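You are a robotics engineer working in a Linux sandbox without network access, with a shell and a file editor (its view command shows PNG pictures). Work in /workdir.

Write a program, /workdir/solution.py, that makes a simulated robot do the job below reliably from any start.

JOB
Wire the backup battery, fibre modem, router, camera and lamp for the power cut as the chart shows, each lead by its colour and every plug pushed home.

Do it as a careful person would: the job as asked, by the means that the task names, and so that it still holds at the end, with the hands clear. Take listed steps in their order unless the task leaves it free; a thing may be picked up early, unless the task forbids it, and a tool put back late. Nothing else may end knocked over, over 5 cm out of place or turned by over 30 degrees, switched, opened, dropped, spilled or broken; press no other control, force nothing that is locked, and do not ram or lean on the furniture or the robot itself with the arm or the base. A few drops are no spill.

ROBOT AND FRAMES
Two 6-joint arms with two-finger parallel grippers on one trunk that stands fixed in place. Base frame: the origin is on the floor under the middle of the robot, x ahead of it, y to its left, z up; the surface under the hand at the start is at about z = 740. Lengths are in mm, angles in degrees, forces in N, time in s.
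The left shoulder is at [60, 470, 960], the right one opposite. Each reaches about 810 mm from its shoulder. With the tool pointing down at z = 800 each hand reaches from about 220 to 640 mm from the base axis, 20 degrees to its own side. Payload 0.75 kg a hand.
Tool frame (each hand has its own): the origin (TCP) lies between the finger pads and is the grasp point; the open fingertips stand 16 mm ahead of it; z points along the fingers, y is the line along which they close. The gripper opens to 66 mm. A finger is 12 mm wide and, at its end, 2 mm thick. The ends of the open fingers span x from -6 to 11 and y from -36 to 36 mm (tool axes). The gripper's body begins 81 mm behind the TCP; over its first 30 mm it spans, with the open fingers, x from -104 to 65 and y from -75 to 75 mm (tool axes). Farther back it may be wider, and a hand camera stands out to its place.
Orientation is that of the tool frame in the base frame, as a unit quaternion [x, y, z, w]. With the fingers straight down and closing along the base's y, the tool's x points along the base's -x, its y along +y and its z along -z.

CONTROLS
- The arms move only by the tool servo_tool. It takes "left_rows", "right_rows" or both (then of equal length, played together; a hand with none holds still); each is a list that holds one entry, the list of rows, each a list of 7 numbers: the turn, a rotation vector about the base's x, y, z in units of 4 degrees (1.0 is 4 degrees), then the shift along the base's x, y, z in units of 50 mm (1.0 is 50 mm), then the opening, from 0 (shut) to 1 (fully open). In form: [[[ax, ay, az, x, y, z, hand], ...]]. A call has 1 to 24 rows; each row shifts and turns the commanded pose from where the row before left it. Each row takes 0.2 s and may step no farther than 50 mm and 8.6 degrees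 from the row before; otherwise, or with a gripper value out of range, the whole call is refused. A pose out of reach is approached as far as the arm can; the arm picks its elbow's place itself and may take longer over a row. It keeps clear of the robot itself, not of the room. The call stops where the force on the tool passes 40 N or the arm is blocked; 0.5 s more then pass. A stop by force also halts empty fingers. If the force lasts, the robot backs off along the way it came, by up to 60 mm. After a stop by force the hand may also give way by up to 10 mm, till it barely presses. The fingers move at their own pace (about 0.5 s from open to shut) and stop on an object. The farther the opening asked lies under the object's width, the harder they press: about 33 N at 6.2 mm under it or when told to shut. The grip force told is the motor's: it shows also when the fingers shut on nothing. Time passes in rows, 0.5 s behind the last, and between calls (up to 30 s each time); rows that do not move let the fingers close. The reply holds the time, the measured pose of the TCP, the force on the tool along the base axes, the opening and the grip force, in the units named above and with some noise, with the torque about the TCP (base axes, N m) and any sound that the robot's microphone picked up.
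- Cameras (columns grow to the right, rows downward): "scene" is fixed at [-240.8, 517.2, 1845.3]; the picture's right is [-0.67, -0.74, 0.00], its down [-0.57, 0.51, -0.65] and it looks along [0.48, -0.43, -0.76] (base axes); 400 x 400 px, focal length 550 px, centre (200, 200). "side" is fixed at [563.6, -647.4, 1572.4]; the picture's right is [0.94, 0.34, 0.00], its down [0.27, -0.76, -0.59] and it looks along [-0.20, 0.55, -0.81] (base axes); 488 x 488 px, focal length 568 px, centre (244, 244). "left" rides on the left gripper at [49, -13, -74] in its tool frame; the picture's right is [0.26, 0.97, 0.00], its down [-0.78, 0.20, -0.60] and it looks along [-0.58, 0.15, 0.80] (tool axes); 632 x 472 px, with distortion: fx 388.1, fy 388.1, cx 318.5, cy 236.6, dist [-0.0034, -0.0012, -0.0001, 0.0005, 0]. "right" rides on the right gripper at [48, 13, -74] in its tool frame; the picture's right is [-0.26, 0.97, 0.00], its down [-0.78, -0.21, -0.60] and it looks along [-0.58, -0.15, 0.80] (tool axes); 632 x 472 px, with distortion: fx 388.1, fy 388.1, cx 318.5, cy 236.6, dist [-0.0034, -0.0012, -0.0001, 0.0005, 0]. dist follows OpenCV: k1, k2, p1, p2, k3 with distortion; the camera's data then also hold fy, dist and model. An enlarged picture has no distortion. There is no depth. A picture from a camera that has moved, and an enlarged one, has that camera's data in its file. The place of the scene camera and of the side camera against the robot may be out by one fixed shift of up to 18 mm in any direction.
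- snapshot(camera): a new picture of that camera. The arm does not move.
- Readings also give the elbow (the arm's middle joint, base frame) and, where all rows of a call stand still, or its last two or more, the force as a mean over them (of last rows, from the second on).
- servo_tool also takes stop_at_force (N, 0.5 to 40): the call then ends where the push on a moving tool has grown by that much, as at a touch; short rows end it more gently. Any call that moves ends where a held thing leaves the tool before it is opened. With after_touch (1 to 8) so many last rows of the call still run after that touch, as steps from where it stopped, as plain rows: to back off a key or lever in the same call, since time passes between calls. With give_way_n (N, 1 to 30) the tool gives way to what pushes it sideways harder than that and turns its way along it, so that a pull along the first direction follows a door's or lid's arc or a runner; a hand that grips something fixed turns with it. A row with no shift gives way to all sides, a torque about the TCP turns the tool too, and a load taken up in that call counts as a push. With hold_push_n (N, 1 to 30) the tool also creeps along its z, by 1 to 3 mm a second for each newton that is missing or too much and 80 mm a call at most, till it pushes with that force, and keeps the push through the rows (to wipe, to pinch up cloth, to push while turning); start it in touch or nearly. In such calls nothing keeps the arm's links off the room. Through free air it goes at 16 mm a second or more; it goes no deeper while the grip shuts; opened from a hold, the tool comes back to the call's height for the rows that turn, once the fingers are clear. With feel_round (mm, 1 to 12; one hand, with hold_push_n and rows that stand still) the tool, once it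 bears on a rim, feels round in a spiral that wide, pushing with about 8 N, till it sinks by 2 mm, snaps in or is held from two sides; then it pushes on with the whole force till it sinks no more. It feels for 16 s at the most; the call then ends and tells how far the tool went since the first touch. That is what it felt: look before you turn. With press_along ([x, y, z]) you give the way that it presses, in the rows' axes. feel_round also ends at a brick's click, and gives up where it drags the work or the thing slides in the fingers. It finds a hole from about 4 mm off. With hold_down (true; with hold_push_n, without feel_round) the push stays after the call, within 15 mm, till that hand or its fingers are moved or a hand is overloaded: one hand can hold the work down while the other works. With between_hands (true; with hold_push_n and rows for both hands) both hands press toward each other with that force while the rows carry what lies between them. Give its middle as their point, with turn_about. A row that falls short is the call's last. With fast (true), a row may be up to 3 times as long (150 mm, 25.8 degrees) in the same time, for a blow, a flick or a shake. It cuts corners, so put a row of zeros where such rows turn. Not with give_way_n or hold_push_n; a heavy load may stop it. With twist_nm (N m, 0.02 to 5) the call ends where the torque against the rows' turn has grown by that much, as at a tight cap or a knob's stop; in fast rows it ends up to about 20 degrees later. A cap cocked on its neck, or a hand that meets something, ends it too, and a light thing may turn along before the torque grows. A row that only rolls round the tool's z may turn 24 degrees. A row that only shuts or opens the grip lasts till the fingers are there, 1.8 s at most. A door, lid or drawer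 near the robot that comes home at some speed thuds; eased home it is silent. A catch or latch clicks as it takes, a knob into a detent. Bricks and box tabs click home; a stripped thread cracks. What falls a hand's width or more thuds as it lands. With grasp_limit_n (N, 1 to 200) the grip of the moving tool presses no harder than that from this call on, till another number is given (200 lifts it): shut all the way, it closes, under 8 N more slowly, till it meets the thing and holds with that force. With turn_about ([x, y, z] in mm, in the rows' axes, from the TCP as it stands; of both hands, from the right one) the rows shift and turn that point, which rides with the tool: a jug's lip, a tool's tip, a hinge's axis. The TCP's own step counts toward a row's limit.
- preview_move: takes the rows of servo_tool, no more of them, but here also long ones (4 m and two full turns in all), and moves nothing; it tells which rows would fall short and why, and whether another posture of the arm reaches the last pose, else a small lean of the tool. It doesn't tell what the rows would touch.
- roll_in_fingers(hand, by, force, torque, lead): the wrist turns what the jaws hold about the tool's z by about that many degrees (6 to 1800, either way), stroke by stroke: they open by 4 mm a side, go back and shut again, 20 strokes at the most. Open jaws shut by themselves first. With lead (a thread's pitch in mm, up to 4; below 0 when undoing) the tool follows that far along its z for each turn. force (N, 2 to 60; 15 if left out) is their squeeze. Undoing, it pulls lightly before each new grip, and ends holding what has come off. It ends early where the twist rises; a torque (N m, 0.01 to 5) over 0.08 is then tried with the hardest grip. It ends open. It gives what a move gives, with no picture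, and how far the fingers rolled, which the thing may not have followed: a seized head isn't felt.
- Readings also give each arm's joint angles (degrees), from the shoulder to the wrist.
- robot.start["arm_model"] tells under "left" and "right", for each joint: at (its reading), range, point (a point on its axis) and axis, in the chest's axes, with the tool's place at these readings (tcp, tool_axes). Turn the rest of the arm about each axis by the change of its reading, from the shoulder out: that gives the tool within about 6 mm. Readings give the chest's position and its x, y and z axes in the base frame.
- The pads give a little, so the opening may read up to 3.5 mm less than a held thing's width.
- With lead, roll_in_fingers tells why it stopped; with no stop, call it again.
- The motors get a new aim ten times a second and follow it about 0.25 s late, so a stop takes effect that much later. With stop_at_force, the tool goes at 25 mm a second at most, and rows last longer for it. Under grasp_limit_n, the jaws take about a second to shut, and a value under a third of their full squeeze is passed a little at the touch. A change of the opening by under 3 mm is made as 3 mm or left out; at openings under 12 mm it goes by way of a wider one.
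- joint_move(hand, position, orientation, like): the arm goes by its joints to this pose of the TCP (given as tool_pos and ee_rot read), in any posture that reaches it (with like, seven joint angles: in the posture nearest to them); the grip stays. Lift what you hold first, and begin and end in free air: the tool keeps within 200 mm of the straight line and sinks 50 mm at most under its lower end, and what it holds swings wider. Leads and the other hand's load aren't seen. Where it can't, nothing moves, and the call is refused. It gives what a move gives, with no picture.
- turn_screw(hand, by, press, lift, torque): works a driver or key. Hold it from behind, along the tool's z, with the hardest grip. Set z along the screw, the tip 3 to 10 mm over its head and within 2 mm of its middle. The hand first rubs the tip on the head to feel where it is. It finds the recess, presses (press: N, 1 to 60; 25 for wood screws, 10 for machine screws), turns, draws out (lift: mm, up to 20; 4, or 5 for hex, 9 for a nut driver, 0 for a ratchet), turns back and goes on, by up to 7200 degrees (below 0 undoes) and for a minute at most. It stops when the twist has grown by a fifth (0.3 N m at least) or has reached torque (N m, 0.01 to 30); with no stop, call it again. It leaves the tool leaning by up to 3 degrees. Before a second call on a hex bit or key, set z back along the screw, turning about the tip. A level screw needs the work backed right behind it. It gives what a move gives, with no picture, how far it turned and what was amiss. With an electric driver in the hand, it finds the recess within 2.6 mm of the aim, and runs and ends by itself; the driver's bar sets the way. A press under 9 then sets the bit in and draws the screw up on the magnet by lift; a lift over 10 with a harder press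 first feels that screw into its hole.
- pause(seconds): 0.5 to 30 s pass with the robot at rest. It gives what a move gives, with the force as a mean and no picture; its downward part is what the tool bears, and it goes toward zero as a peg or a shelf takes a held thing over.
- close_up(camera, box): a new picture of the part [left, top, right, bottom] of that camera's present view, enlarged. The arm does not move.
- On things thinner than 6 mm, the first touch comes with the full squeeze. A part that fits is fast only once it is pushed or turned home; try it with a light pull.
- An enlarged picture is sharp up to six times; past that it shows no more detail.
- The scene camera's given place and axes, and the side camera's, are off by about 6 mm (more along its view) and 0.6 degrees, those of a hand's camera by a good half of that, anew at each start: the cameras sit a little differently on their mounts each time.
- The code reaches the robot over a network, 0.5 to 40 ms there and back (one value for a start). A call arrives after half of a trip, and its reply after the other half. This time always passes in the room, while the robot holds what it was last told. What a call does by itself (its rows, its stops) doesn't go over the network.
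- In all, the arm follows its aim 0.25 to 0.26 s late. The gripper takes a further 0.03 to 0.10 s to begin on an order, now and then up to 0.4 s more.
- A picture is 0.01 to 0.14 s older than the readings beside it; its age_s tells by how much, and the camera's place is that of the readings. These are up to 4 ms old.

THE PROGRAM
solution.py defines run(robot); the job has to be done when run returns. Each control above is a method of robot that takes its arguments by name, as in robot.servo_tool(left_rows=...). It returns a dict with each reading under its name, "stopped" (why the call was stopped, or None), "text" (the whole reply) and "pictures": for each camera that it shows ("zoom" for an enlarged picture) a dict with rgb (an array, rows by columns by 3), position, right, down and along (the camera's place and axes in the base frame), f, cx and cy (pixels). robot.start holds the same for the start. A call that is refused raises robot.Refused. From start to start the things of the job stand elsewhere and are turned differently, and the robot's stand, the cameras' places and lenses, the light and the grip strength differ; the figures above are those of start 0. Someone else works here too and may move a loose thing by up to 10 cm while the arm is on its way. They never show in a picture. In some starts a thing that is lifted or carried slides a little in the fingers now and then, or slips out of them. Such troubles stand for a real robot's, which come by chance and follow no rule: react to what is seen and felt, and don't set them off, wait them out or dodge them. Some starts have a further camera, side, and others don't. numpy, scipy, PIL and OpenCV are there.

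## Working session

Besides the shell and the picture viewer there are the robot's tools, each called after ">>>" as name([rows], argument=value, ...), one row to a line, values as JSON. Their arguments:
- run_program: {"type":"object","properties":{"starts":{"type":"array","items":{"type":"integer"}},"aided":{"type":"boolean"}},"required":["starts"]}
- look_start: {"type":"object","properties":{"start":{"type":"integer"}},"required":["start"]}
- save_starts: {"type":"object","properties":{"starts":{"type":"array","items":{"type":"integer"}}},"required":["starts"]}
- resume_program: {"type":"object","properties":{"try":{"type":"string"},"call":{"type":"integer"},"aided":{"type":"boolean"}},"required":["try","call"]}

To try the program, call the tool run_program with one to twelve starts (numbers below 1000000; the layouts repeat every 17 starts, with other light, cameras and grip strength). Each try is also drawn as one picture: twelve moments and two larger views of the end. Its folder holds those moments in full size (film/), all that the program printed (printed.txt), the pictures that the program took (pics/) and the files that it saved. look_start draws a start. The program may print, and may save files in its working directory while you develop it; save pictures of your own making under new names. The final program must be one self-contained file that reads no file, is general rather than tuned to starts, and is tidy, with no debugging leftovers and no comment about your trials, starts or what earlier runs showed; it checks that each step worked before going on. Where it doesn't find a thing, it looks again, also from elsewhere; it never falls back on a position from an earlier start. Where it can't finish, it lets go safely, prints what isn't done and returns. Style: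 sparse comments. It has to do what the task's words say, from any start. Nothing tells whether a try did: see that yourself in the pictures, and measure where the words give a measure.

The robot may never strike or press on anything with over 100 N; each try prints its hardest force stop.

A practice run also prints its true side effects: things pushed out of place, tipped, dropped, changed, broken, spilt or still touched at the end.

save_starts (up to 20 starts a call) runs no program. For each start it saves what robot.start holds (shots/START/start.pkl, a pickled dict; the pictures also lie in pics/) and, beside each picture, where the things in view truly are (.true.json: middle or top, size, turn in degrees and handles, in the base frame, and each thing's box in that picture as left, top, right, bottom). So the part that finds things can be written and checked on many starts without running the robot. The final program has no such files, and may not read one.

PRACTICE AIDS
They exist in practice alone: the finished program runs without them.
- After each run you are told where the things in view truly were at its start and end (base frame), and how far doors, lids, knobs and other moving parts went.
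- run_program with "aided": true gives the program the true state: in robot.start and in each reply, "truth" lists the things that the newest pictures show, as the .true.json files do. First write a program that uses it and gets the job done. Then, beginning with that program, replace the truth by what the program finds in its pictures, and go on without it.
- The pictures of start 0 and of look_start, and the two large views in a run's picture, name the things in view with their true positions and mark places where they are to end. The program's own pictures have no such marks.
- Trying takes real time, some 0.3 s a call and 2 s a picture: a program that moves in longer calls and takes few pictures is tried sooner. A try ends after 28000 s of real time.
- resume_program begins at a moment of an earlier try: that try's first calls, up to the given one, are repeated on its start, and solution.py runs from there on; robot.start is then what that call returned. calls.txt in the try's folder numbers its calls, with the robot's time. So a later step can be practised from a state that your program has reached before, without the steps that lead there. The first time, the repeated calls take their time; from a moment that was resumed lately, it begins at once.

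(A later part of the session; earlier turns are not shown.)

```bash
cd /workdir && cat src/f_plan.py
```

```text
# back: from the plug's front to the fingertips; rise: their height over its underside; flip: 180 to face the cable
Hold = namedtuple('Hold', 'back pitch roll rise flip play')
# spot: where to lay the plug instead of plugging it in; foot: where to lay the far plug if the whole lead is lifted;
# release: the hold at the spot, which is rolled over if the plug stood on edge
Plan = namedtuple('Plan', 'cost arm plug hold socket spot foot release', defaults=(None,) * 3)
FINGERTIP = np.array([3.5, 0, 16])
FIRM_HOLDS = [Hold(back, pitch, roll, .7, 0, play) for back in (12, 9, 16) for pitch in (25, 20, 30, 15, 35, 40, 45)
              for roll in (0, -10, 10) for play in (6, 3)]
PLAIN_HOLDS = [hold for hold in FIRM_HOLDS if (hold.back, hold.roll, hold.play) == (12, 0, 6)]
LOOSE_HOLDS = [Hold(back, pitch, roll, rise, flip, play)
               for back, rise in ((12, .7), (5, .7), (18, .7), (12, 4.3), (30, .3), (42, 0)) for pitch in (10, -10, 30)
               for roll in (0, -15, 15, -30, 30) for flip in (0, 180) for play in (6, 3)]
REACH_ACROSS = 85
MOST_STRIKES = 3
CAUGHT = 80


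def held_width(kind, hold):
    length, width, _ = KINDS[kind].body
    return width if hold.back < length + 3 else 6 if hold.back < length + 14 else 4


def opening_for(kind, hold):
    return held_width(kind, hold) + 2 * hold.play


def meets(kind, hold):
    """Whether the higher of two slanted fingers still meets the plug as they shut."""
    height, width = KINDS[kind].body[2], held_width(kind, hold)
    return hold.rise + (width + hold.play) * abs(np.sin(np.radians(hold.roll))) < min(height, (height + width) / 2, 10) - 2.5


def grasp_pose(plug, hold):
    """The tool's pose for a hold on a plug that lies on the table."""
    forward, height = plug.pose.R[:, 0], KINDS[plug.kind].body[2]
    slope = np.degrees(np.arcsin(forward[2])) * (hold.back < 25) * (-1 if hold.flip else 1)
    axes = hand_axes(plug.pose.yaw + hold.flip, hold.pitch + slope, hold.roll)
    above = hold.rise + 5 * abs(axes[2, 0]) + opening_for(plug.kind, hold) / 2 * abs(axes[2, 1])
    return Pose(plug.pose([-hold.back, 0, 0]) + UP * (above - height / 2) - axes @ FINGERTIP, axes)


def nominal_in_hand(kind, hold):
    """A plug's pose in the tool's frame once the fingers have squared it."""
    plug = Plug(1, None, kind, Pose(np.zeros(3), np.eye(3)))
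    return grasp_pose(plug, hold._replace(roll=0)).inverse()


def gate_pose(arm, mouth, in_hand):
    """The tool's pose before a socket from which the camera sees its mouth, and the held plug against the bare board."""
    behind, _, above = in_hand.local(arm.mount.p)
    rise = np.clip(75 * (above - 5) / -behind - 26, -5, 20)
    return (mouth @ in_hand.inverse()).shifted(mouth.R @ [-75, -17 * arm.sign, rise])


def backed_off(tool, distance):
    return tool.shifted(-tool.R[:, 2] * distance)


def cheapest(plans):
    return min(filter(None, plans), key=lambda plan: plan.cost, default=None)


def strip(pose, along, across):
    """Points on both sides of a pose's x axis, 1 mm apart unless the ranges give a step."""
    x, y = np.meshgrid(np.arange(*along), np.r_[np.arange(*across), -np.arange(*across)], indexing='ij')
    return pose(np.stack([x, y, 0 * x], -1))


def pieces(mask, least_area):
    _, numbers, stats, _ = cv2.connectedComponentsWithStats(mask.astype(np.uint8))
    return numbers * (stats[numbers, cv2.CC_STAT_AREA] >= least_area)


class Planner:
    """Chooses from the map of the table what to do next, with which arm and by which hold."""

    def __init__(self, board):
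        self.board, self.known = board, {}
        self.labels = self.loop_distance = self.crowding = self.on_top = None
        self.setbacks, self.steps, self.strikes = [], Counter(), Counter()

    def study(self, colour):
        """Works out how far each cell is from the loops of the other plugged leads, and how crowded it is."""
        others = (self.labels >= 0) & (self.labels != COLOURS.index(colour))
        loops = others & np.isin(self.labels, [COLOURS.index(socket.colour) for socket in self.board.filled])
        loops &= pieces(cv2.dilate(loops.astype(np.uint8), disc(3)), 600) > 0
        self.loop_distance = np.minimum(cv2.distanceTransform((~loops).astype(np.uint8), cv2.DIST_L2, 3), 40)
        self.crowding = sum(100 * cv2.blur(others.astype(np.float32), size) for size in ((49, 35), (97, 67)))
        self.crowding += 40 - self.loop_distance

    def cells(self, image, points, outside=UNSEEN):
        index = (self.board.pose.local(points)[..., :2] - ZONE[0::2]).round().astype(int)
        inside = ((index >= 0) & (index < image.shape)).all(-1)
        index = np.clip(index, 0, np.array(image.shape) - 1)
        return np.where(inside, image[index[..., 0], index[..., 1]], outside)

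    def patch(self, pose, along, across):
        return self.cells(self.labels, strip(pose, along, across))

    def near_loop(self, pose, along, half_width):
        return self.cells(self.loop_distance, strip(pose, along, (.5, half_width)), 40).min() < 3

    def covered(self, plug, hold):
        """Whether a loop lies on the part of a plug that would stand out ahead of the fingers."""
        kind = KINDS[plug.kind]
        return self.near_loop(plug.pose, (-hold.back, kind.tip[0]), kind.body[1] / 2)

    def pieces_of(self, colour):
        return pieces((self.labels == COLOURS.index(colour)) | (self.labels == SHADED) & (colour == 'black'), 40)

    def unbroken(self, plugs):
        """Whether the map shows a lead all the way from plug to plug, so that nothing lies over it."""
        first, second = self.cells(self.pieces_of(plugs[0].colour), [plug.pose([-12, 0, 0]) for plug in plugs])
        return first == second > 0

    def trapped(self, plug):
        """Whether a plug has slid under a loop, which then cuts its lead in two on the map."""
        parts = self.pieces_of(plug.colour)
        own = parts == max(1, np.median(self.cells(parts, strip(plug.pose, (-20, 0), (.5, 4)))))
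        ends = [cv2.dilate(part.astype(np.uint8), disc(5)) > 0 for part in (own, (parts > 0) & ~own)]
        cuts = ends[0] & ends[1] & (self.loop_distance == 0)
        return self.cells(cuts, strip(plug.pose, (-110, -8), (.5, 50)), False).any()

    def outlook(self, pose, first):
        """A cost for where a plug is dragged or pushed to when the other end of its lead goes into a socket."""
        drag = np.linalg.norm(pose.p - self.board.mouth(first).p) + 55 - LEAD_LENGTHS[first.colour]
        rest = -drag if drag > 0 else min(-drag / 4, 30)
        along = np.r_[rest - np.array([40, 15, -10]), np.linspace(0, rest, 4) - 12]
        costs = self.cells(self.crowding, pose(np.outer(along, [1, 0, 0])), 50)
        return costs[:3].mean() + costs[3:].mean() / 3 + abs(rest) / 20

    def lying(self, plug, x, y, yaw):
        return self.board.pose @ Pose([x, y, KINDS[plug.kind].body[2] / 2], heading(yaw))

    def clutter(self, plug, hold):
        """A cost for the other cables that the fingers would land on or pinch; loops count most."""
        half, own = held_width(plug.kind, hold) / 2, COLOURS.index(plug.colour)
        on_top, middle, beside = (self.patch(plug.pose, (-hold.back - 6, -hold.back + 7), across)
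                                  for across in ((.5, half - 1), (.5, half + 3), (half + 3, half + hold.play + 3.5)))
        area = ((middle >= 0) & (middle != own)).sum() + (beside >= 0).sum()
        if hold.rise > 4:
            area = .15 * area + 2 * ((on_top >= 0) & (on_top != own)).sum()
        caught = self.near_loop(plug.pose, (-hold.back - 8, -hold.back + 9), half + hold.play + 3)
        return area / 2 + CAUGHT * caught + 20 * self.covered(plug, hold) + 150 * ((on_top == own).mean() < .25)

    def strain(self, arm, tools, opening, needed=3., own=None):
        """A cost for poses near the arm's limits or near an obstacle; infinite if there is no room."""
        slack = min(arm.slack(tool) for tool in tools)
        room = min(clearance(self.board, tool, opening, own=own) for tool in tools) if slack > 0 else 0
        if slack <= 0 or room < needed or np.ptp([arm.solve(tool)[3] for tool in tools]) > np.radians(70):
            return np.inf
        return max(0, 12 - slack) + max(0, 7 - room)

    def plugging_strain(self, arm, socket, hold):
        key = arm.side, socket, hold.back, hold.pitch, frozenset(self.board.filled)
            mouth, in_hand = self.board.mouth(socket), nominal_in_hand(socket.kind, hold)
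            home = mouth @ in_hand.inverse()
            ways = [home, home.shifted(mouth.R[:, 0] * -30), gate_pose(arm, mouth, in_hand)]
            self.known[key] = self.strain(arm, ways, KINDS[socket.kind].body[1] + 6, 1.5, socket)

    def picking_strain(self, arm, plug, hold):
        tool = grasp_pose(plug, hold)
        ways = [tool, backed_off(tool, 30), backed_off(tool, 30).shifted(UP * 30)]
        return self.strain(arm, ways, opening_for(plug.kind, hold))

    def convenient(self, spot, socket):
        """Whether some arm can take a plug from a spot to its socket with room to spare, even if it lies a little turned."""
        key = socket, *spot.p.round(), round(spot.yaw), frozenset(self.board.filled)
            plugs = [Plug(1, socket.colour, socket.kind, spot.varied(np.r_[0, 0, 0, 0, 0, yaw])) for yaw in (0, -15, 15)]
            self.known[key] = any(self.plugging_strain(arm, socket, hold) < 12
                                  and all(self.picking_strain(arm, plug, hold) < 8 for plug in plugs)
                                  for arm in self.board.arms for hold in PLAIN_HOLDS)

    def penalty(self, socket, arm, hold):
        """A cost for doing again what has failed before."""
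        return sum(8 * ((failed.arm, failed.hold.back) == (arm, hold.back)) + 4 * (failed.hold.pitch == hold.pitch)
                   for failed in self.setbacks if failed.socket == socket)

    def ranked(self, plug, socket, arms, holds, awkwardness):
        """Arms and holds with what they cost before the reach is checked, cheapest first."""
        clutter, options = {}, []
        for arm, hold in itertools.product(arms, [hold for hold in holds if meets(plug.kind, hold)]):
            key = hold.back, hold.rise, hold.play
            if key not in clutter:
                clutter[key] = self.clutter(plug, hold)
            options.append((awkwardness(hold) + clutter[key] + self.penalty(socket, arm, hold), arm, hold))
        return sorted(options, key=lambda option: option[0])

    def direct(self, plug, socket, arms, limit=35.):
        """A plan to take a plug straight to its socket."""
        def awkwardness(hold):
            return abs(hold.back - 12) + abs(hold.pitch - 25) / 3 + abs(hold.roll) + 6 - hold.play

        holds = [hold for hold in FIRM_HOLDS if KINDS[plug.kind].round or not hold.roll]
        best = Plan(limit, None, plug, None, socket)
        for cost, arm, hold in self.ranked(plug, socket, arms, holds, awkwardness):
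            cost += self.plugging_strain(arm, socket, hold) if cost < best.cost else 0
            cost += self.picking_strain(arm, plug, hold) if cost < best.cost else 0
            if cost < best.cost:
                best = best._replace(cost=cost, arm=arm, hold=hold)
        return best if best.arm else None

    def loose_holds(self, plug, socket, arm, flips=(0, 180)):
        """The best few plans for taking a plug that is only to be moved, cheapest first."""
        def awkwardness(hold):
            return (abs(hold.back - 12) / 3 + abs(hold.pitch - 15) / 8 + abs(hold.roll) / 4 + hold.rise * 2 + hold.flip / 30
                    + 6 - hold.play)

        ranked = self.ranked(plug, socket, [arm], [hold for hold in LOOSE_HOLDS if hold.flip in flips], awkwardness)
        plans = (Plan(cost + self.picking_strain(arm, plug, hold), arm, plug, hold, socket) for cost, _, hold in ranked)
        return sorted(itertools.islice((plan for plan in plans if plan.cost < np.inf), 8), key=lambda plan: plan.cost)

    def put_at(self, plans, spot):
        """The cheapest of some plans when the plug is to be laid down at a spot."""
        for plan in plans:
            releases, way = [plan.hold], (-1) ** self.steps[plan.plug.colour]
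            if plan.plug.kind.endswith(ON_EDGE):
                releases = [plan.hold._replace(roll=way * roll, rise=3 + abs(plan.hold.pitch) / 3) for roll in (50, -50)]
            for release in releases:
                strain = self.picking_strain(plan.arm, plan.plug._replace(pose=spot), release)
                if strain < 8:
                    return plan._replace(cost=plan.cost + strain, spot=spot, foot=None, release=release)
        return None

    def spots(self, plug, socket):
        """Free places for a plug with a cost for each, cheapest first."""
        own, start, mouth = COLOURS.index(plug.colour), self.board.pose.inverse() @ plug.pose, self.board.mouth(socket)
        anchors = [self.board.mouth(other)([-35, 0, 0]) for other in self.plugged(plug.colour)]
        places = []
        for x, y, yaw in itertools.product(range(-190, -60, 15), range(-400, 360, 20), range(-90, 91, 30)):
            spot, moved = self.lying(plug, x, y, yaw), np.hypot(x - start.p[0], y - start.p[1])
            taut = any(np.linalg.norm(spot([-35, 0, 0]) - anchor) > LEAD_LENGTHS[plug.colour] - 115 for anchor in anchors)
            if 25 < moved < 420 and not taut:
                cells, turned = self.patch(spot, (-40, 20, 2), (1, 22, 2)), abs((yaw - start.yaw + 180) % 360 - 180)
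                crowding = ((cells >= 0) & (cells != own)).sum() / 3 + (cells == UNSEEN).mean() * 20
                crowding += self.cells(self.crowding, spot([-12, 0, 0]), 50) / 2
                places.append((crowding + moved / 25 + turned / 15 + np.linalg.norm(spot.p - mouth.p) / 50, spot))
        return sorted(places, key=lambda place: place[0])

    def shifting(self, plans):
        """Completes one of some plans for taking a plug with a place nearby where it is easy to take."""
        for cost, spot in self.spots(plans[0].plug, plans[0].socket) if plans else []:
            plan = self.put_at(plans, spot)
            if plan and self.convenient(spot, plan.socket):
                return plan._replace(cost=plan.cost + cost)
        return None

    def lanes(self, plan, near, far):
        """Where an arm can lay a lead out toward the other side: a cost, the held plug's place and the far plug's."""
        span, way = LEAD_LENGTHS[plan.plug.colour], -plan.arm.sign
        last, lanes = way * REACH_ACROSS - self.board.pose.p[1], []
        for x, y, slant in itertools.product(range(-200, -109, 10), range(-420, 361, 20), range(-60, 61, 20)):
            slack = max(0, way * (y - last) + span)
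            end = np.array([x + slant + .5 * slack, y + way * (span - slack)])
            if slack < 240 and -220 <= end[0] <= -100 and -420 < end[1] < 360:
                spot = self.lying(plan.plug, *end, way * (90 - min(slack / 2, 70)))
                foot = self.lying(plan.plug, x, y, -90 * way)
                at_spot, at_foot = self.cells(self.crowding, [spot([-12, 0, 0]), foot([-20, 0, 0])], 50)
                cost = min(at_spot + self.outlook(foot, near), at_foot + self.outlook(spot, far)) + (at_spot + at_foot) / 4
                lanes.append((cost + slack / 4 + (abs(x + 160) + abs(end[0] + 160)) / 30, spot, foot))
        return sorted(lanes, key=lambda lane: lane[0])

    def laying(self, plans):
        """Completes one of some plans for taking a plug with a lane for its whole lead."""
        if not plans:
            return None
        socket = plans[0].socket
        near, far = sorted((socket, mate_of(socket)), key=lambda end: plans[0].arm.sign * place_of(end))
        extra = 45 * (near.kind != socket.kind) + 10 * sum(failed.socket == socket for failed in self.setbacks)
        for cost, spot, foot in self.lanes(plans[0], near, far):
            plan = self.convenient(foot, far) and self.convenient(spot, near) and self.put_at(plans, spot)
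            if plan:
                return plan._replace(cost=plan.cost + cost + extra, foot=foot)
        return None

    def regrips(self, plug, socket):
        """Plans for taking hold of a plug in its socket, cheapest first."""
        plans = [Plan(self.plugging_strain(arm, socket, hold) + abs(hold.pitch - 25) / 3 + self.penalty(socket, arm, hold),
                      arm, plug, hold, socket) for arm in self.board.arms for hold in PLAIN_HOLDS]
        return sorted((plan for plan in plans if plan.cost < np.inf), key=lambda plan: plan.cost)

    def plugged(self, colour):
        return [socket for socket in SOCKETS if socket.colour == colour and socket in self.board.filled]

    def pairs(self, colour):
        """A lead's plugs on the table with the sockets that they are meant for, from left to right."""
        sockets = [socket for socket in SOCKETS if socket.colour == colour and socket not in self.board.filled]
        plugs = find_plugs(self.labels, colour, self.board)[:len(sockets)]
        if len({socket.kind for socket in sockets}) == 2:
            plugs.sort(key=lambda plug: -(self.patch(plug.pose, (-22, 0), (.5, 10)) == COLOURS.index(colour)).sum())
            sockets = sockets if len(plugs) == 2 else [socket for socket in sockets for plug in plugs if plug.kind == socket.kind]
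        elif len(plugs) == len(sockets):
            plugs.sort(key=lambda plug: -plug.pose.p[1])
        else:
            sockets = sockets[::1 if plugs and plugs[0].pose.yaw > 0 else -1]
        return [(plug._replace(kind=socket.kind), socket) for plug, socket in zip(plugs, sockets)]

    def first_end(self, colour, pairs):
        """Lays a lead out afresh unless it lies on top, the right way round and so that both ends will be easy to take."""
        plugs, arms = [plug for plug, _ in pairs], self.board.arms
        plans = filter(None, (self.direct(plug, socket, arms) for plug, socket in pairs))
        plan = cheapest(plan._replace(cost=plan.cost + sum(self.outlook(plug.pose, plan.socket) for plug in plugs
                                                           if plug is not plan.plug)) for plan in plans)
        easy = len(plugs) == 2 and plan and plan.cost < 40 and self.unbroken(plugs)
        backward = len(plugs) == 2 and plugs[0].pose.p[1] < plugs[1].pose.p[1] and self.steps[colour] < 8
        if backward or self.strikes[colour] >= MOST_STRIKES or not (easy or colour == self.on_top):
            return cheapest(self.laying(self.loose_holds(plug, socket, arm, [0])) for plug, socket in pairs for arm in arms)
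        return plan

    def second_end(self, colour, pairs, first):
        """Takes a lead's second plug to its socket or to a better place. If it is caught, the lead is begun anew."""
        arms = self.board.arms
        if colour == self.on_top and self.strikes[colour] < MOST_STRIKES:
            if not pairs:
                return None
            plug, socket = pairs[0]
            plan = self.direct(plug, socket, arms) or cheapest(self.shifting(self.loose_holds(plug, socket, arm)) for arm in arms)
            if plan and plan.cost < CAUGHT and not self.trapped(plug):
                return plan
        regrips = self.regrips(Plug(1, colour, first.kind, self.board.mouth(first)), first)
        return cheapest(self.laying([plan for plan in regrips if plan.arm is arm]) for arm in arms)

    def plan_for(self, colour):
        self.study(colour)
        pairs, plugged = self.pairs(colour), self.plugged(colour)
        print('   lead', colour, self.strikes[colour], [(round(plug.score, 2), plug.kind, *self.board.pose.local(plug.pose.p)[:2].round().tolist(), round(plug.pose.yaw)) for plug, _ in pairs])  #D
        if plugged:
            return self.second_end(colour, pairs, plugged[0])
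        return self.first_end(colour, pairs) or cheapest(self.shifting(self.loose_holds(plug, socket, arm))
                                                         for plug, socket in pairs for arm in self.board.arms)

    def next_plan(self):
        """Finishes a lead before the next, and takes those near the board before loops hang over them."""
        def begun(colour):
            return colour == self.on_top or bool(self.plugged(colour))

        def turn_of(colour):
            rows = np.r_[0, np.nonzero(self.labels == COLOURS.index(colour))[0]]
            return self.steps[colour] // 12, colour != self.on_top, not begun(colour), -np.percentile(rows, 70)

        for colour in sorted((colour for colour in COLOURS if len(self.plugged(colour)) < 2), key=turn_of):
            plan = self.plan_for(colour)
            if plan or begun(colour):
                self.steps[colour] += 1
                self.strikes[colour] += 1
                self.on_top = colour if colour == self.on_top else None
                return plan
        return None

    def revised(self, plan, plug):
        """A plan of the same sort for a plug that has been seen from close by."""
        self.study(plug.colour)
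        arm, socket = plan.arm, plan.socket if plug.kind.startswith(plan.socket.kind) else mate_of(plan.socket)
        flat = plug.kind == socket.kind
        if flat and (plan.foot or socket != plan.socket):
            return self.laying(self.loose_holds(plug, socket, arm, [0]))
        ready = flat and (plan.spot is None or plug.colour == self.on_top)
        plan = ready and self.direct(plug, socket, [arm], 42) or self.shifting(self.loose_holds(plug, socket, arm))
        return None if plan and plan.cost >= CAUGHT and self.plugged(plug.colour) else plan
```

```bash
cd /workdir && cat src/g_job.py | head -260
```

```text
SURVEY_SHIFTS = [(0, 0), (45, 65), (-60, -45), (20, -30), (-30, 30)]
AIM_SHIFTS = [(0, .15), (0, .8), (0, -.5), (.6, .3), (-.6, .3), (0, 1.3)]
PUSH_FORCES = [1.5, 3, 5, 7, 9, *range(12, 35, 2)]
# how far ahead of its far plug and how high a lead is held while it is laid down, as shares of its length, and the pitch
LAYING_ARC = [(.06, .97, 70), (.35, .86, 55), (.62, .66, 40), (.82, .4, 22)]
HOME_GAP = 2.2
PADS_GIVE = 1.2
MOST_STEPS = 70


class Job:
    def __init__(self, robot):
        self.robot = robot
        self.arms = [Arm(robot, side) for side in ('left', 'right')]
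        self.board, self.active = Board(self.arms), self.arms[1]
        self.planner, self.plan, self.unchecked = Planner(self.board), None, []
        self.engaged, self.touched, self.fruitless = False, False, 0

    def travel(self, arm, goal, margin=12., step=35.):
        """Moves through free air, by a detour up and away from the board if the straight way is not clear."""
        def room(tool):
            return clearance(self.board, tool, max(arm.opening, arm.width), arm.load)

        self.use(arm)
        start = arm.tool()
        margin, lowest = min(margin, room(start) - 2, room(goal) - 2), min(start.p[2], goal.p[2]) - 12
        for back, up in ((0, 0), (40, 10), (0, 50), (80, 30), (50, 90), (-40, 50), (110, 70), (0, 140), (90, 160)):
            aside = self.board.pose.R @ [-back, 0, up]
            detour = [pose.shifted(aside) for pose in (start, goal) if back + up and arm.slack(pose.shifted(aside)) > 0]
            path = arm.route(detour + [goal], step)
            if all(tool.p[2] > lowest and room(tool) > margin for tool in map(arm.tool, path)):
                return arm.follow(path)
        raise Trouble(f'no clear way for the {arm.side} arm')

    def park(self, arm):
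        arm.opening, rest = FULL_OPENING, Pose([300, 350 * arm.sign, NOMINAL_TABLE + 240], hand_axes(0, 0))
        if self.board.pose is None:
            arm.move(rest)
        else:
            self.travel(arm, rest)

    def use(self, arm):
        if self.active is not arm:
            self.park(self.active)
            self.active = arm

    def find_board(self, arm):
        self.use(arm)
        for y, x, pitch in ((150, 270, 15), (80, 270, 15), (220, 270, 15), (120, 330, 15), (20, 250, 12), (150, 230, 5), (-40, 270, 12)):
            arm.move(Pose([x, y * arm.sign, NOMINAL_TABLE + 165], hand_axes(-10 * arm.sign, pitch)))
            view = arm.look()
            if self.board.find(view):
                return view
        raise Trouble(f'the {arm.side} camera does not find the devices')

    def calibration_poses(self, arm, count):
        """Safe poses that look at the sockets, with joint angles as different as can be."""
        random, poses = np.random.default_rng(0), []
        for y, distance, yaw, pitch, roll in random.uniform((-60, 140, -55, -10, -35), (300, 260, 55, 40, 35), (900, 5)):
            axes = self.board.pose.R @ hand_axes(yaw, pitch, roll)
            pose = arm.aim(self.board.pose([0, y * arm.sign, SOCKET_HEIGHT]), distance, axes, 6)
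            sight = self.board.pose.R.T @ pose.R @ arm.mount.R[:, 2]
            if (sight[0] > .6 and sight[2] < -.25 and pose.p[1] * arm.sign > -60 and pose.p[0] > 230 and arm.slack(pose) > 8
                    and pose(hand_points(FULL_OPENING))[:, 2].min() > NOMINAL_TABLE + 50 and clearance(self.board, pose, FULL_OPENING) > 35):
                poses.append(pose)
        angles = np.array([arm.solve(pose) for pose in poses]) * [1.5, 2, 1.5, .7, 1.5, .7]
        chosen = [np.linalg.norm(angles - angles.mean(0), axis=1).argmin()]
        while len(chosen) < count:
            chosen.append(np.linalg.norm(angles[:, None] - angles[chosen], axis=2).min(1).argmax())
        order = [chosen.pop(0)]
        while chosen:
            order.append(chosen.pop(np.linalg.norm(angles[chosen] - angles[order[-1]], axis=1).argmin()))
        return [poses[k] for k in order]

    def calibrate(self, arm):
        views = [self.find_board(arm)]
        for pose in self.calibration_poses(arm, 14):
            self.travel(arm, pose, 25)
            views.append(arm.look())
            self.board.observe(views[-1], 16)
            self.board.adjust()
        for view in views:
            view.update()
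            self.board.observe(view, 4)
        self.board.adjust()
        print('rms', np.sqrt(np.mean(self.board.fit.fun[:-52] ** 2)) * .5, len(self.board.sightings), self.board.state)  #D

    def viewpoint(self, target, distance, arms, yaw=0., pitch=-20.):
        """The arm and pose nearest to a wish from which the camera looks down on a target."""
        options = [(abs(turned) / 10 + abs(raised) / 5 + abs(rolled) / 4 + farther * 30 + 2 * (arm is not self.active), arm,
                    arm.aim(target, distance * (1 + farther), hand_axes(yaw + turned, pitch + raised, rolled)))
                   for turned in (0, -15, 15, -30, 30, -50, 50, -90, 90) for raised in (0, 10, 20, 32) for rolled in (0, -15, 15)
                   for farther in (0, .25) for arm in arms]
        best = np.inf, None, None
        for cost, arm, pose in sorted(options, key=lambda option: option[0]):
            if cost >= best[0]:
                break
            slack = arm.slack(pose)
            if (slack > 2 and cost + max(0, 12 - slack) < best[0] and clearance(self.board, pose, FULL_OPENING) > 12
                    and pose(hand_points(FULL_OPENING))[:, 2].min() > self.board.pose.p[2] + 55):
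                best = cost + max(0, 12 - slack), arm, pose
        return best[1:] if best[1] else None

    def look_from(self, station, points=None):
        """Takes a picture from a viewpoint, enlarged to the points if there are any."""
        if station is None:
            raise Trouble('a place cannot be looked at')
        arm, pose = station
        self.use(arm)
        arm.opening = FULL_OPENING
        self.travel(arm, pose, step=42)
        arm.resync()
        return arm.look() if points is None else arm.zoom(points)

    def survey(self, shift):
        """Maps the table in front of the board."""
        stations = [self.viewpoint(self.board.pose([shift[0] - 125, y + shift[1], 0]), 270, self.arms) for y in range(-410, 401, 135)]
        stations = sorted(filter(None, stations), key=lambda station: abs(station[1].p[1]) if station[0] is self.active else 2000 - abs(station[1].p[1]))
        grid = self.board.pose(zone_grid(0))
        whole, nearest = np.full(grid.shape[:2], UNSEEN, np.int8), np.full(grid.shape[:2], np.inf)
        for station in stations:
            view = self.look_from(station)
            labels, distance = label_table(view, self.board), np.linalg.norm(grid - view.camera.p, axis=-1)
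            better = (labels != UNSEEN) & (distance < nearest)
            whole[better], nearest[better] = labels[better], distance[better]
        self.planner.labels = whole
        show_map(self)  #D

    def inspect(self, plan):
        """Looks at a plug from close above, if need be from several sides. Returns the picture and a plan based on it."""
        arm, expected = plan.arm, plan.plug
        best, plug = None, expected._replace(score=.33)
        free = [socket for socket in (plan.socket, mate_of(plan.socket)) if socket not in self.board.filled]
        kinds = dict.fromkeys(kind for socket in free for kind in ways_to_lie(socket.kind))
        for turned, arms in ((0, [arm]), (70, [arm]), (-70, [arm]), (0, self.arms)):
            station = self.viewpoint(expected.pose([-12, 0, 0]), 160, arms, expected.pose.yaw + plan.hold.flip + turned)
            if station and plug.score < .55:
                view = self.look_from(station, expected.pose(corners((-58, 32, -35, 35, 0, 0))))
                found = find_plugs(label_table(view, self.board, 2.5), plug.colour, self.board)
                guesses = [near for near in found if np.linalg.norm(near.pose.p - expected.pose.p) < 30][:1] + [expected]
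                for kind, guess in itertools.product(kinds, guesses):
                    if plug.score < .8:
                        raised = guess.pose.shifted(UP * (KINDS[kind].body[2] - KINDS[guess.kind].body[2]) / 2)
                        fitted = fit_plug([view], guess._replace(kind=kind, pose=raised), LYING_SPREAD, (6, 4, 2.5, 1.5, .8))
                        if fitted.score > plug.score + (.05 if kind == plug.kind else .12):
                            best, plug = view, fitted
        if best is None:
            raise Trouble(f'the {plug.colour} plug is no longer where it was')
        labels = label_table(best, self.board)
        self.planner.labels = np.where(labels == UNSEEN, self.planner.labels, labels)
        plan = self.planner.revised(plan, plug)
        if plan is None:
            raise Trouble(f'there is no room to take the {plug.colour} plug')
        return best, plan

    def close_look(self, arm, plug):
        length = KINDS[plug.kind].body[0]
        return arm.zoom(plug.pose(corners((-length - 14, 12, -13, 13, -10, 10))))

    def close_on(self, plan):
        """Goes down round a plug and shuts. Returns the plug's pose in the tool's frame."""
        arm, plug, tool = plan.arm, plan.plug, grasp_pose(plan.plug, plan.hold)
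        self.engaged = self.touched = True
        arm.move(backed_off(tool, 21))
        arm.glide(FINGERTIP, tool(FINGERTIP), tool.R[:, 2], (15, 10, 6, 3.5, 1.5, 0))
        print('   at grasp', tool.local(arm.tool()(FINGERTIP)) - FINGERTIP, np.degrees(turn_between(tool.R, arm.tool().R)))  #D
        arm.grip(0)
        widths = [held_width(kind, plan.hold) for kind in ways_to_lie(plug.kind)]
        print('   grip', arm.width, widths)  #D
        if not any(max(width - 3.6, 1.2) < arm.width < width + 1.5 for width in widths):
            raise Trouble(f'the fingers did not shut on the sides of the {plug.colour} plug')
        lying = arm.tool().inverse() @ plug.pose
        forward, across = unit(lying.R[:, 0] * [1, 0, 1]), np.array([0, np.sign(lying.R[1, 1]), 0])
        in_hand = Pose(lying.p * [1, 0, 1], np.transpose([forward, across, np.cross(forward, across)]))
        arm.load = in_hand(corners((0, KINDS[plug.kind].tip[0], -6, 6, -4, 4)))
        return in_hand

    def pick(self, plan, above):
        arm, plug, hold = plan.arm, plan.plug, plan.hold
        arm.opening = opening_for(plug.kind, hold)
        self.travel(arm, backed_off(grasp_pose(plug, hold), 30))
        views = [above] * (above.arm is arm) + [self.close_look(arm, plug)]
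        plug = fit_plug(views, plug, np.array([2, 2, 2 if above.arm is arm else .7, 4, 5, 4]))
        if plug.score < .25:
            raise Trouble(f'the {plug.colour} plug is not where it was')
        in_hand = self.close_on(plan._replace(plug=plug))
        print('   plug at', self.board.pose.local(plug.pose.p), 'in hand', in_hand.p)  #D
        felt = min([plug.kind] + ways_to_lie(plug.kind), key=lambda kind: abs(held_width(kind, hold) - PADS_GIVE - arm.width))
        if felt != plug.kind:
            self.plan = self.planner.shifting([plan._replace(plug=plug._replace(kind=felt))])
            print('   FELT', felt)  #D
            if self.plan is None:
                raise Trouble(f'there is no room to turn the {plug.colour} plug over')
        drawn = arm.tool().shifted(UP * 2 - heading(plug.pose.yaw)[:, 0] * (hold.back + 20))
        if self.planner.covered(plug, hold) and arm.slack(drawn) > 0 and clearance(self.board, drawn, arm.width) > 2:
            print('   DRAWN')  #D
            arm.move(drawn, step=10)
        raised = backed_off(arm.tool(), 30)
        arm.move(raised, raised.shifted(UP * 30), step=15)
        return in_hand

    def dangle(self, arm, in_hand, point, yaw, pitch, step):
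        """Moves as near as can be to a wish for where a held plug's cable starts to hang and how the plug points."""
        changes = itertools.product((0, 30, -30), range(0, 330, 20), (0, -15, 15, -30, 30, -50, 50, -80, 80), (0, -15, 15, -30, 30, 45))
        for dx, dy, turned, raised in sorted(changes, key=lambda change: np.abs(change) @ (1 / np.array([8, 12, 3, 10]))):
            cable = self.board.pose @ Pose(np.add(point, [dx, dy * arm.sign, 0]), heading(yaw + turned, pitch + raised))
            tool = cable @ Pose([50, 0, 0], np.eye(3)) @ in_hand.inverse()
            if arm.slack(tool) > 7 and clearance(self.board, tool, arm.width) > 20:
                print('   dangle', np.round(point), round(yaw), pitch, (dx, dy, turned, raised))  #D
                return self.travel(arm, tool, step=step)
        raise Trouble(f'the {arm.side} arm cannot lift the lead clear')

    def lay_out(self, plan, in_hand):
        """Draws a lead up and out from under all others, and lays it on top of them without a twist."""
        arm, length = plan.arm, LEAD_LENGTHS[plan.plug.colour] - 45
        start, foot, spot = (self.board.pose.inverse() @ pose for pose in (plan.plug.pose, plan.foot, plan.spot))
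        below, inward = np.array([np.clip(start.p[0] - 30, -190, -140), start.p[1], 0]), -90 * arm.sign
        for height, share, pitch in ((170, .15, 20), (length - 90, .4, 45), (length + 50, .6, 60)):
            yaw = np.clip(start.yaw, -90, 90) * (1 - share) + inward * share
            self.dangle(arm, in_hand, below + UP * height, yaw, pitch, 20)
        self.dangle(arm, in_hand, foot.p + UP * (length + 45), inward, 70, 15)
        self.robot.pause(seconds=4)
        way = spot.p - foot.p
        for ahead, height, pitch in LAYING_ARC:
            point = foot.p + unit(way) * min(ahead * length, np.linalg.norm(way) + 20) + UP * height * length
            self.dangle(arm, in_hand, point, inward, pitch, 14)

    def carry(self, plan, in_hand):
        """Carries a plug toward its socket, over the other leads as far as its cable allows."""
        arm, mate = plan.arm, mate_of(plan.socket)
        start, gate = arm.tool(), gate_pose(arm, self.board.mouth(plan.socket), in_hand)
        for share in (.1, .5, .9):
            tool = start.toward(gate, share)
            tail = tool(in_hand([-35, 0, 0])) - self.board.mouth(mate)([-35, 0, 0])
            room = np.sqrt(max((LEAD_LENGTHS[plan.plug.colour] - 105) ** 2 - tail[:2] @ tail[:2], 0))
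            tool = tool.shifted(UP * max((min(room, 130) if mate in self.board.filled else 60) - tail[2], 0))
            if arm.slack(tool) > 3 and clearance(self.board, tool, arm.width, arm.load) > 15:
                self.travel(arm, tool, step=25)

    def let_go(self, arm):
        arm.grip(max(arm.opening, arm.width + 14))
        arm.load, self.engaged, tool = np.zeros((0, 3)), False, arm.tool()
        for away in (backed_off(tool, 38), backed_off(tool, 25), tool.shifted(UP * 30)):
            if arm.slack(away) > 0:
                return arm.move(away, step=14)

    def lay_down(self, plan):
        arm, tool = plan.arm, grasp_pose(plan.plug._replace(pose=plan.spot), plan.release)
        self.travel(arm, backed_off(tool, 30).shifted(UP * 30), step=25)
        arm.move(backed_off(tool, 21), step=15)
        arm.glide(FINGERTIP, tool(FINGERTIP), tool.R[:, 2], (13, 7, 3, .5))
        self.let_go(arm)

    def free_hand(self):
        """After a failed step, lays down what is carried and takes the fingers clear."""
        arm = self.active
        depth, _, height = self.board.pose.local(arm.tool()(FINGERTIP))
        if self.plan and len(arm.load) and arm.width > 1.2 and depth < -35 and height > 12:
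```

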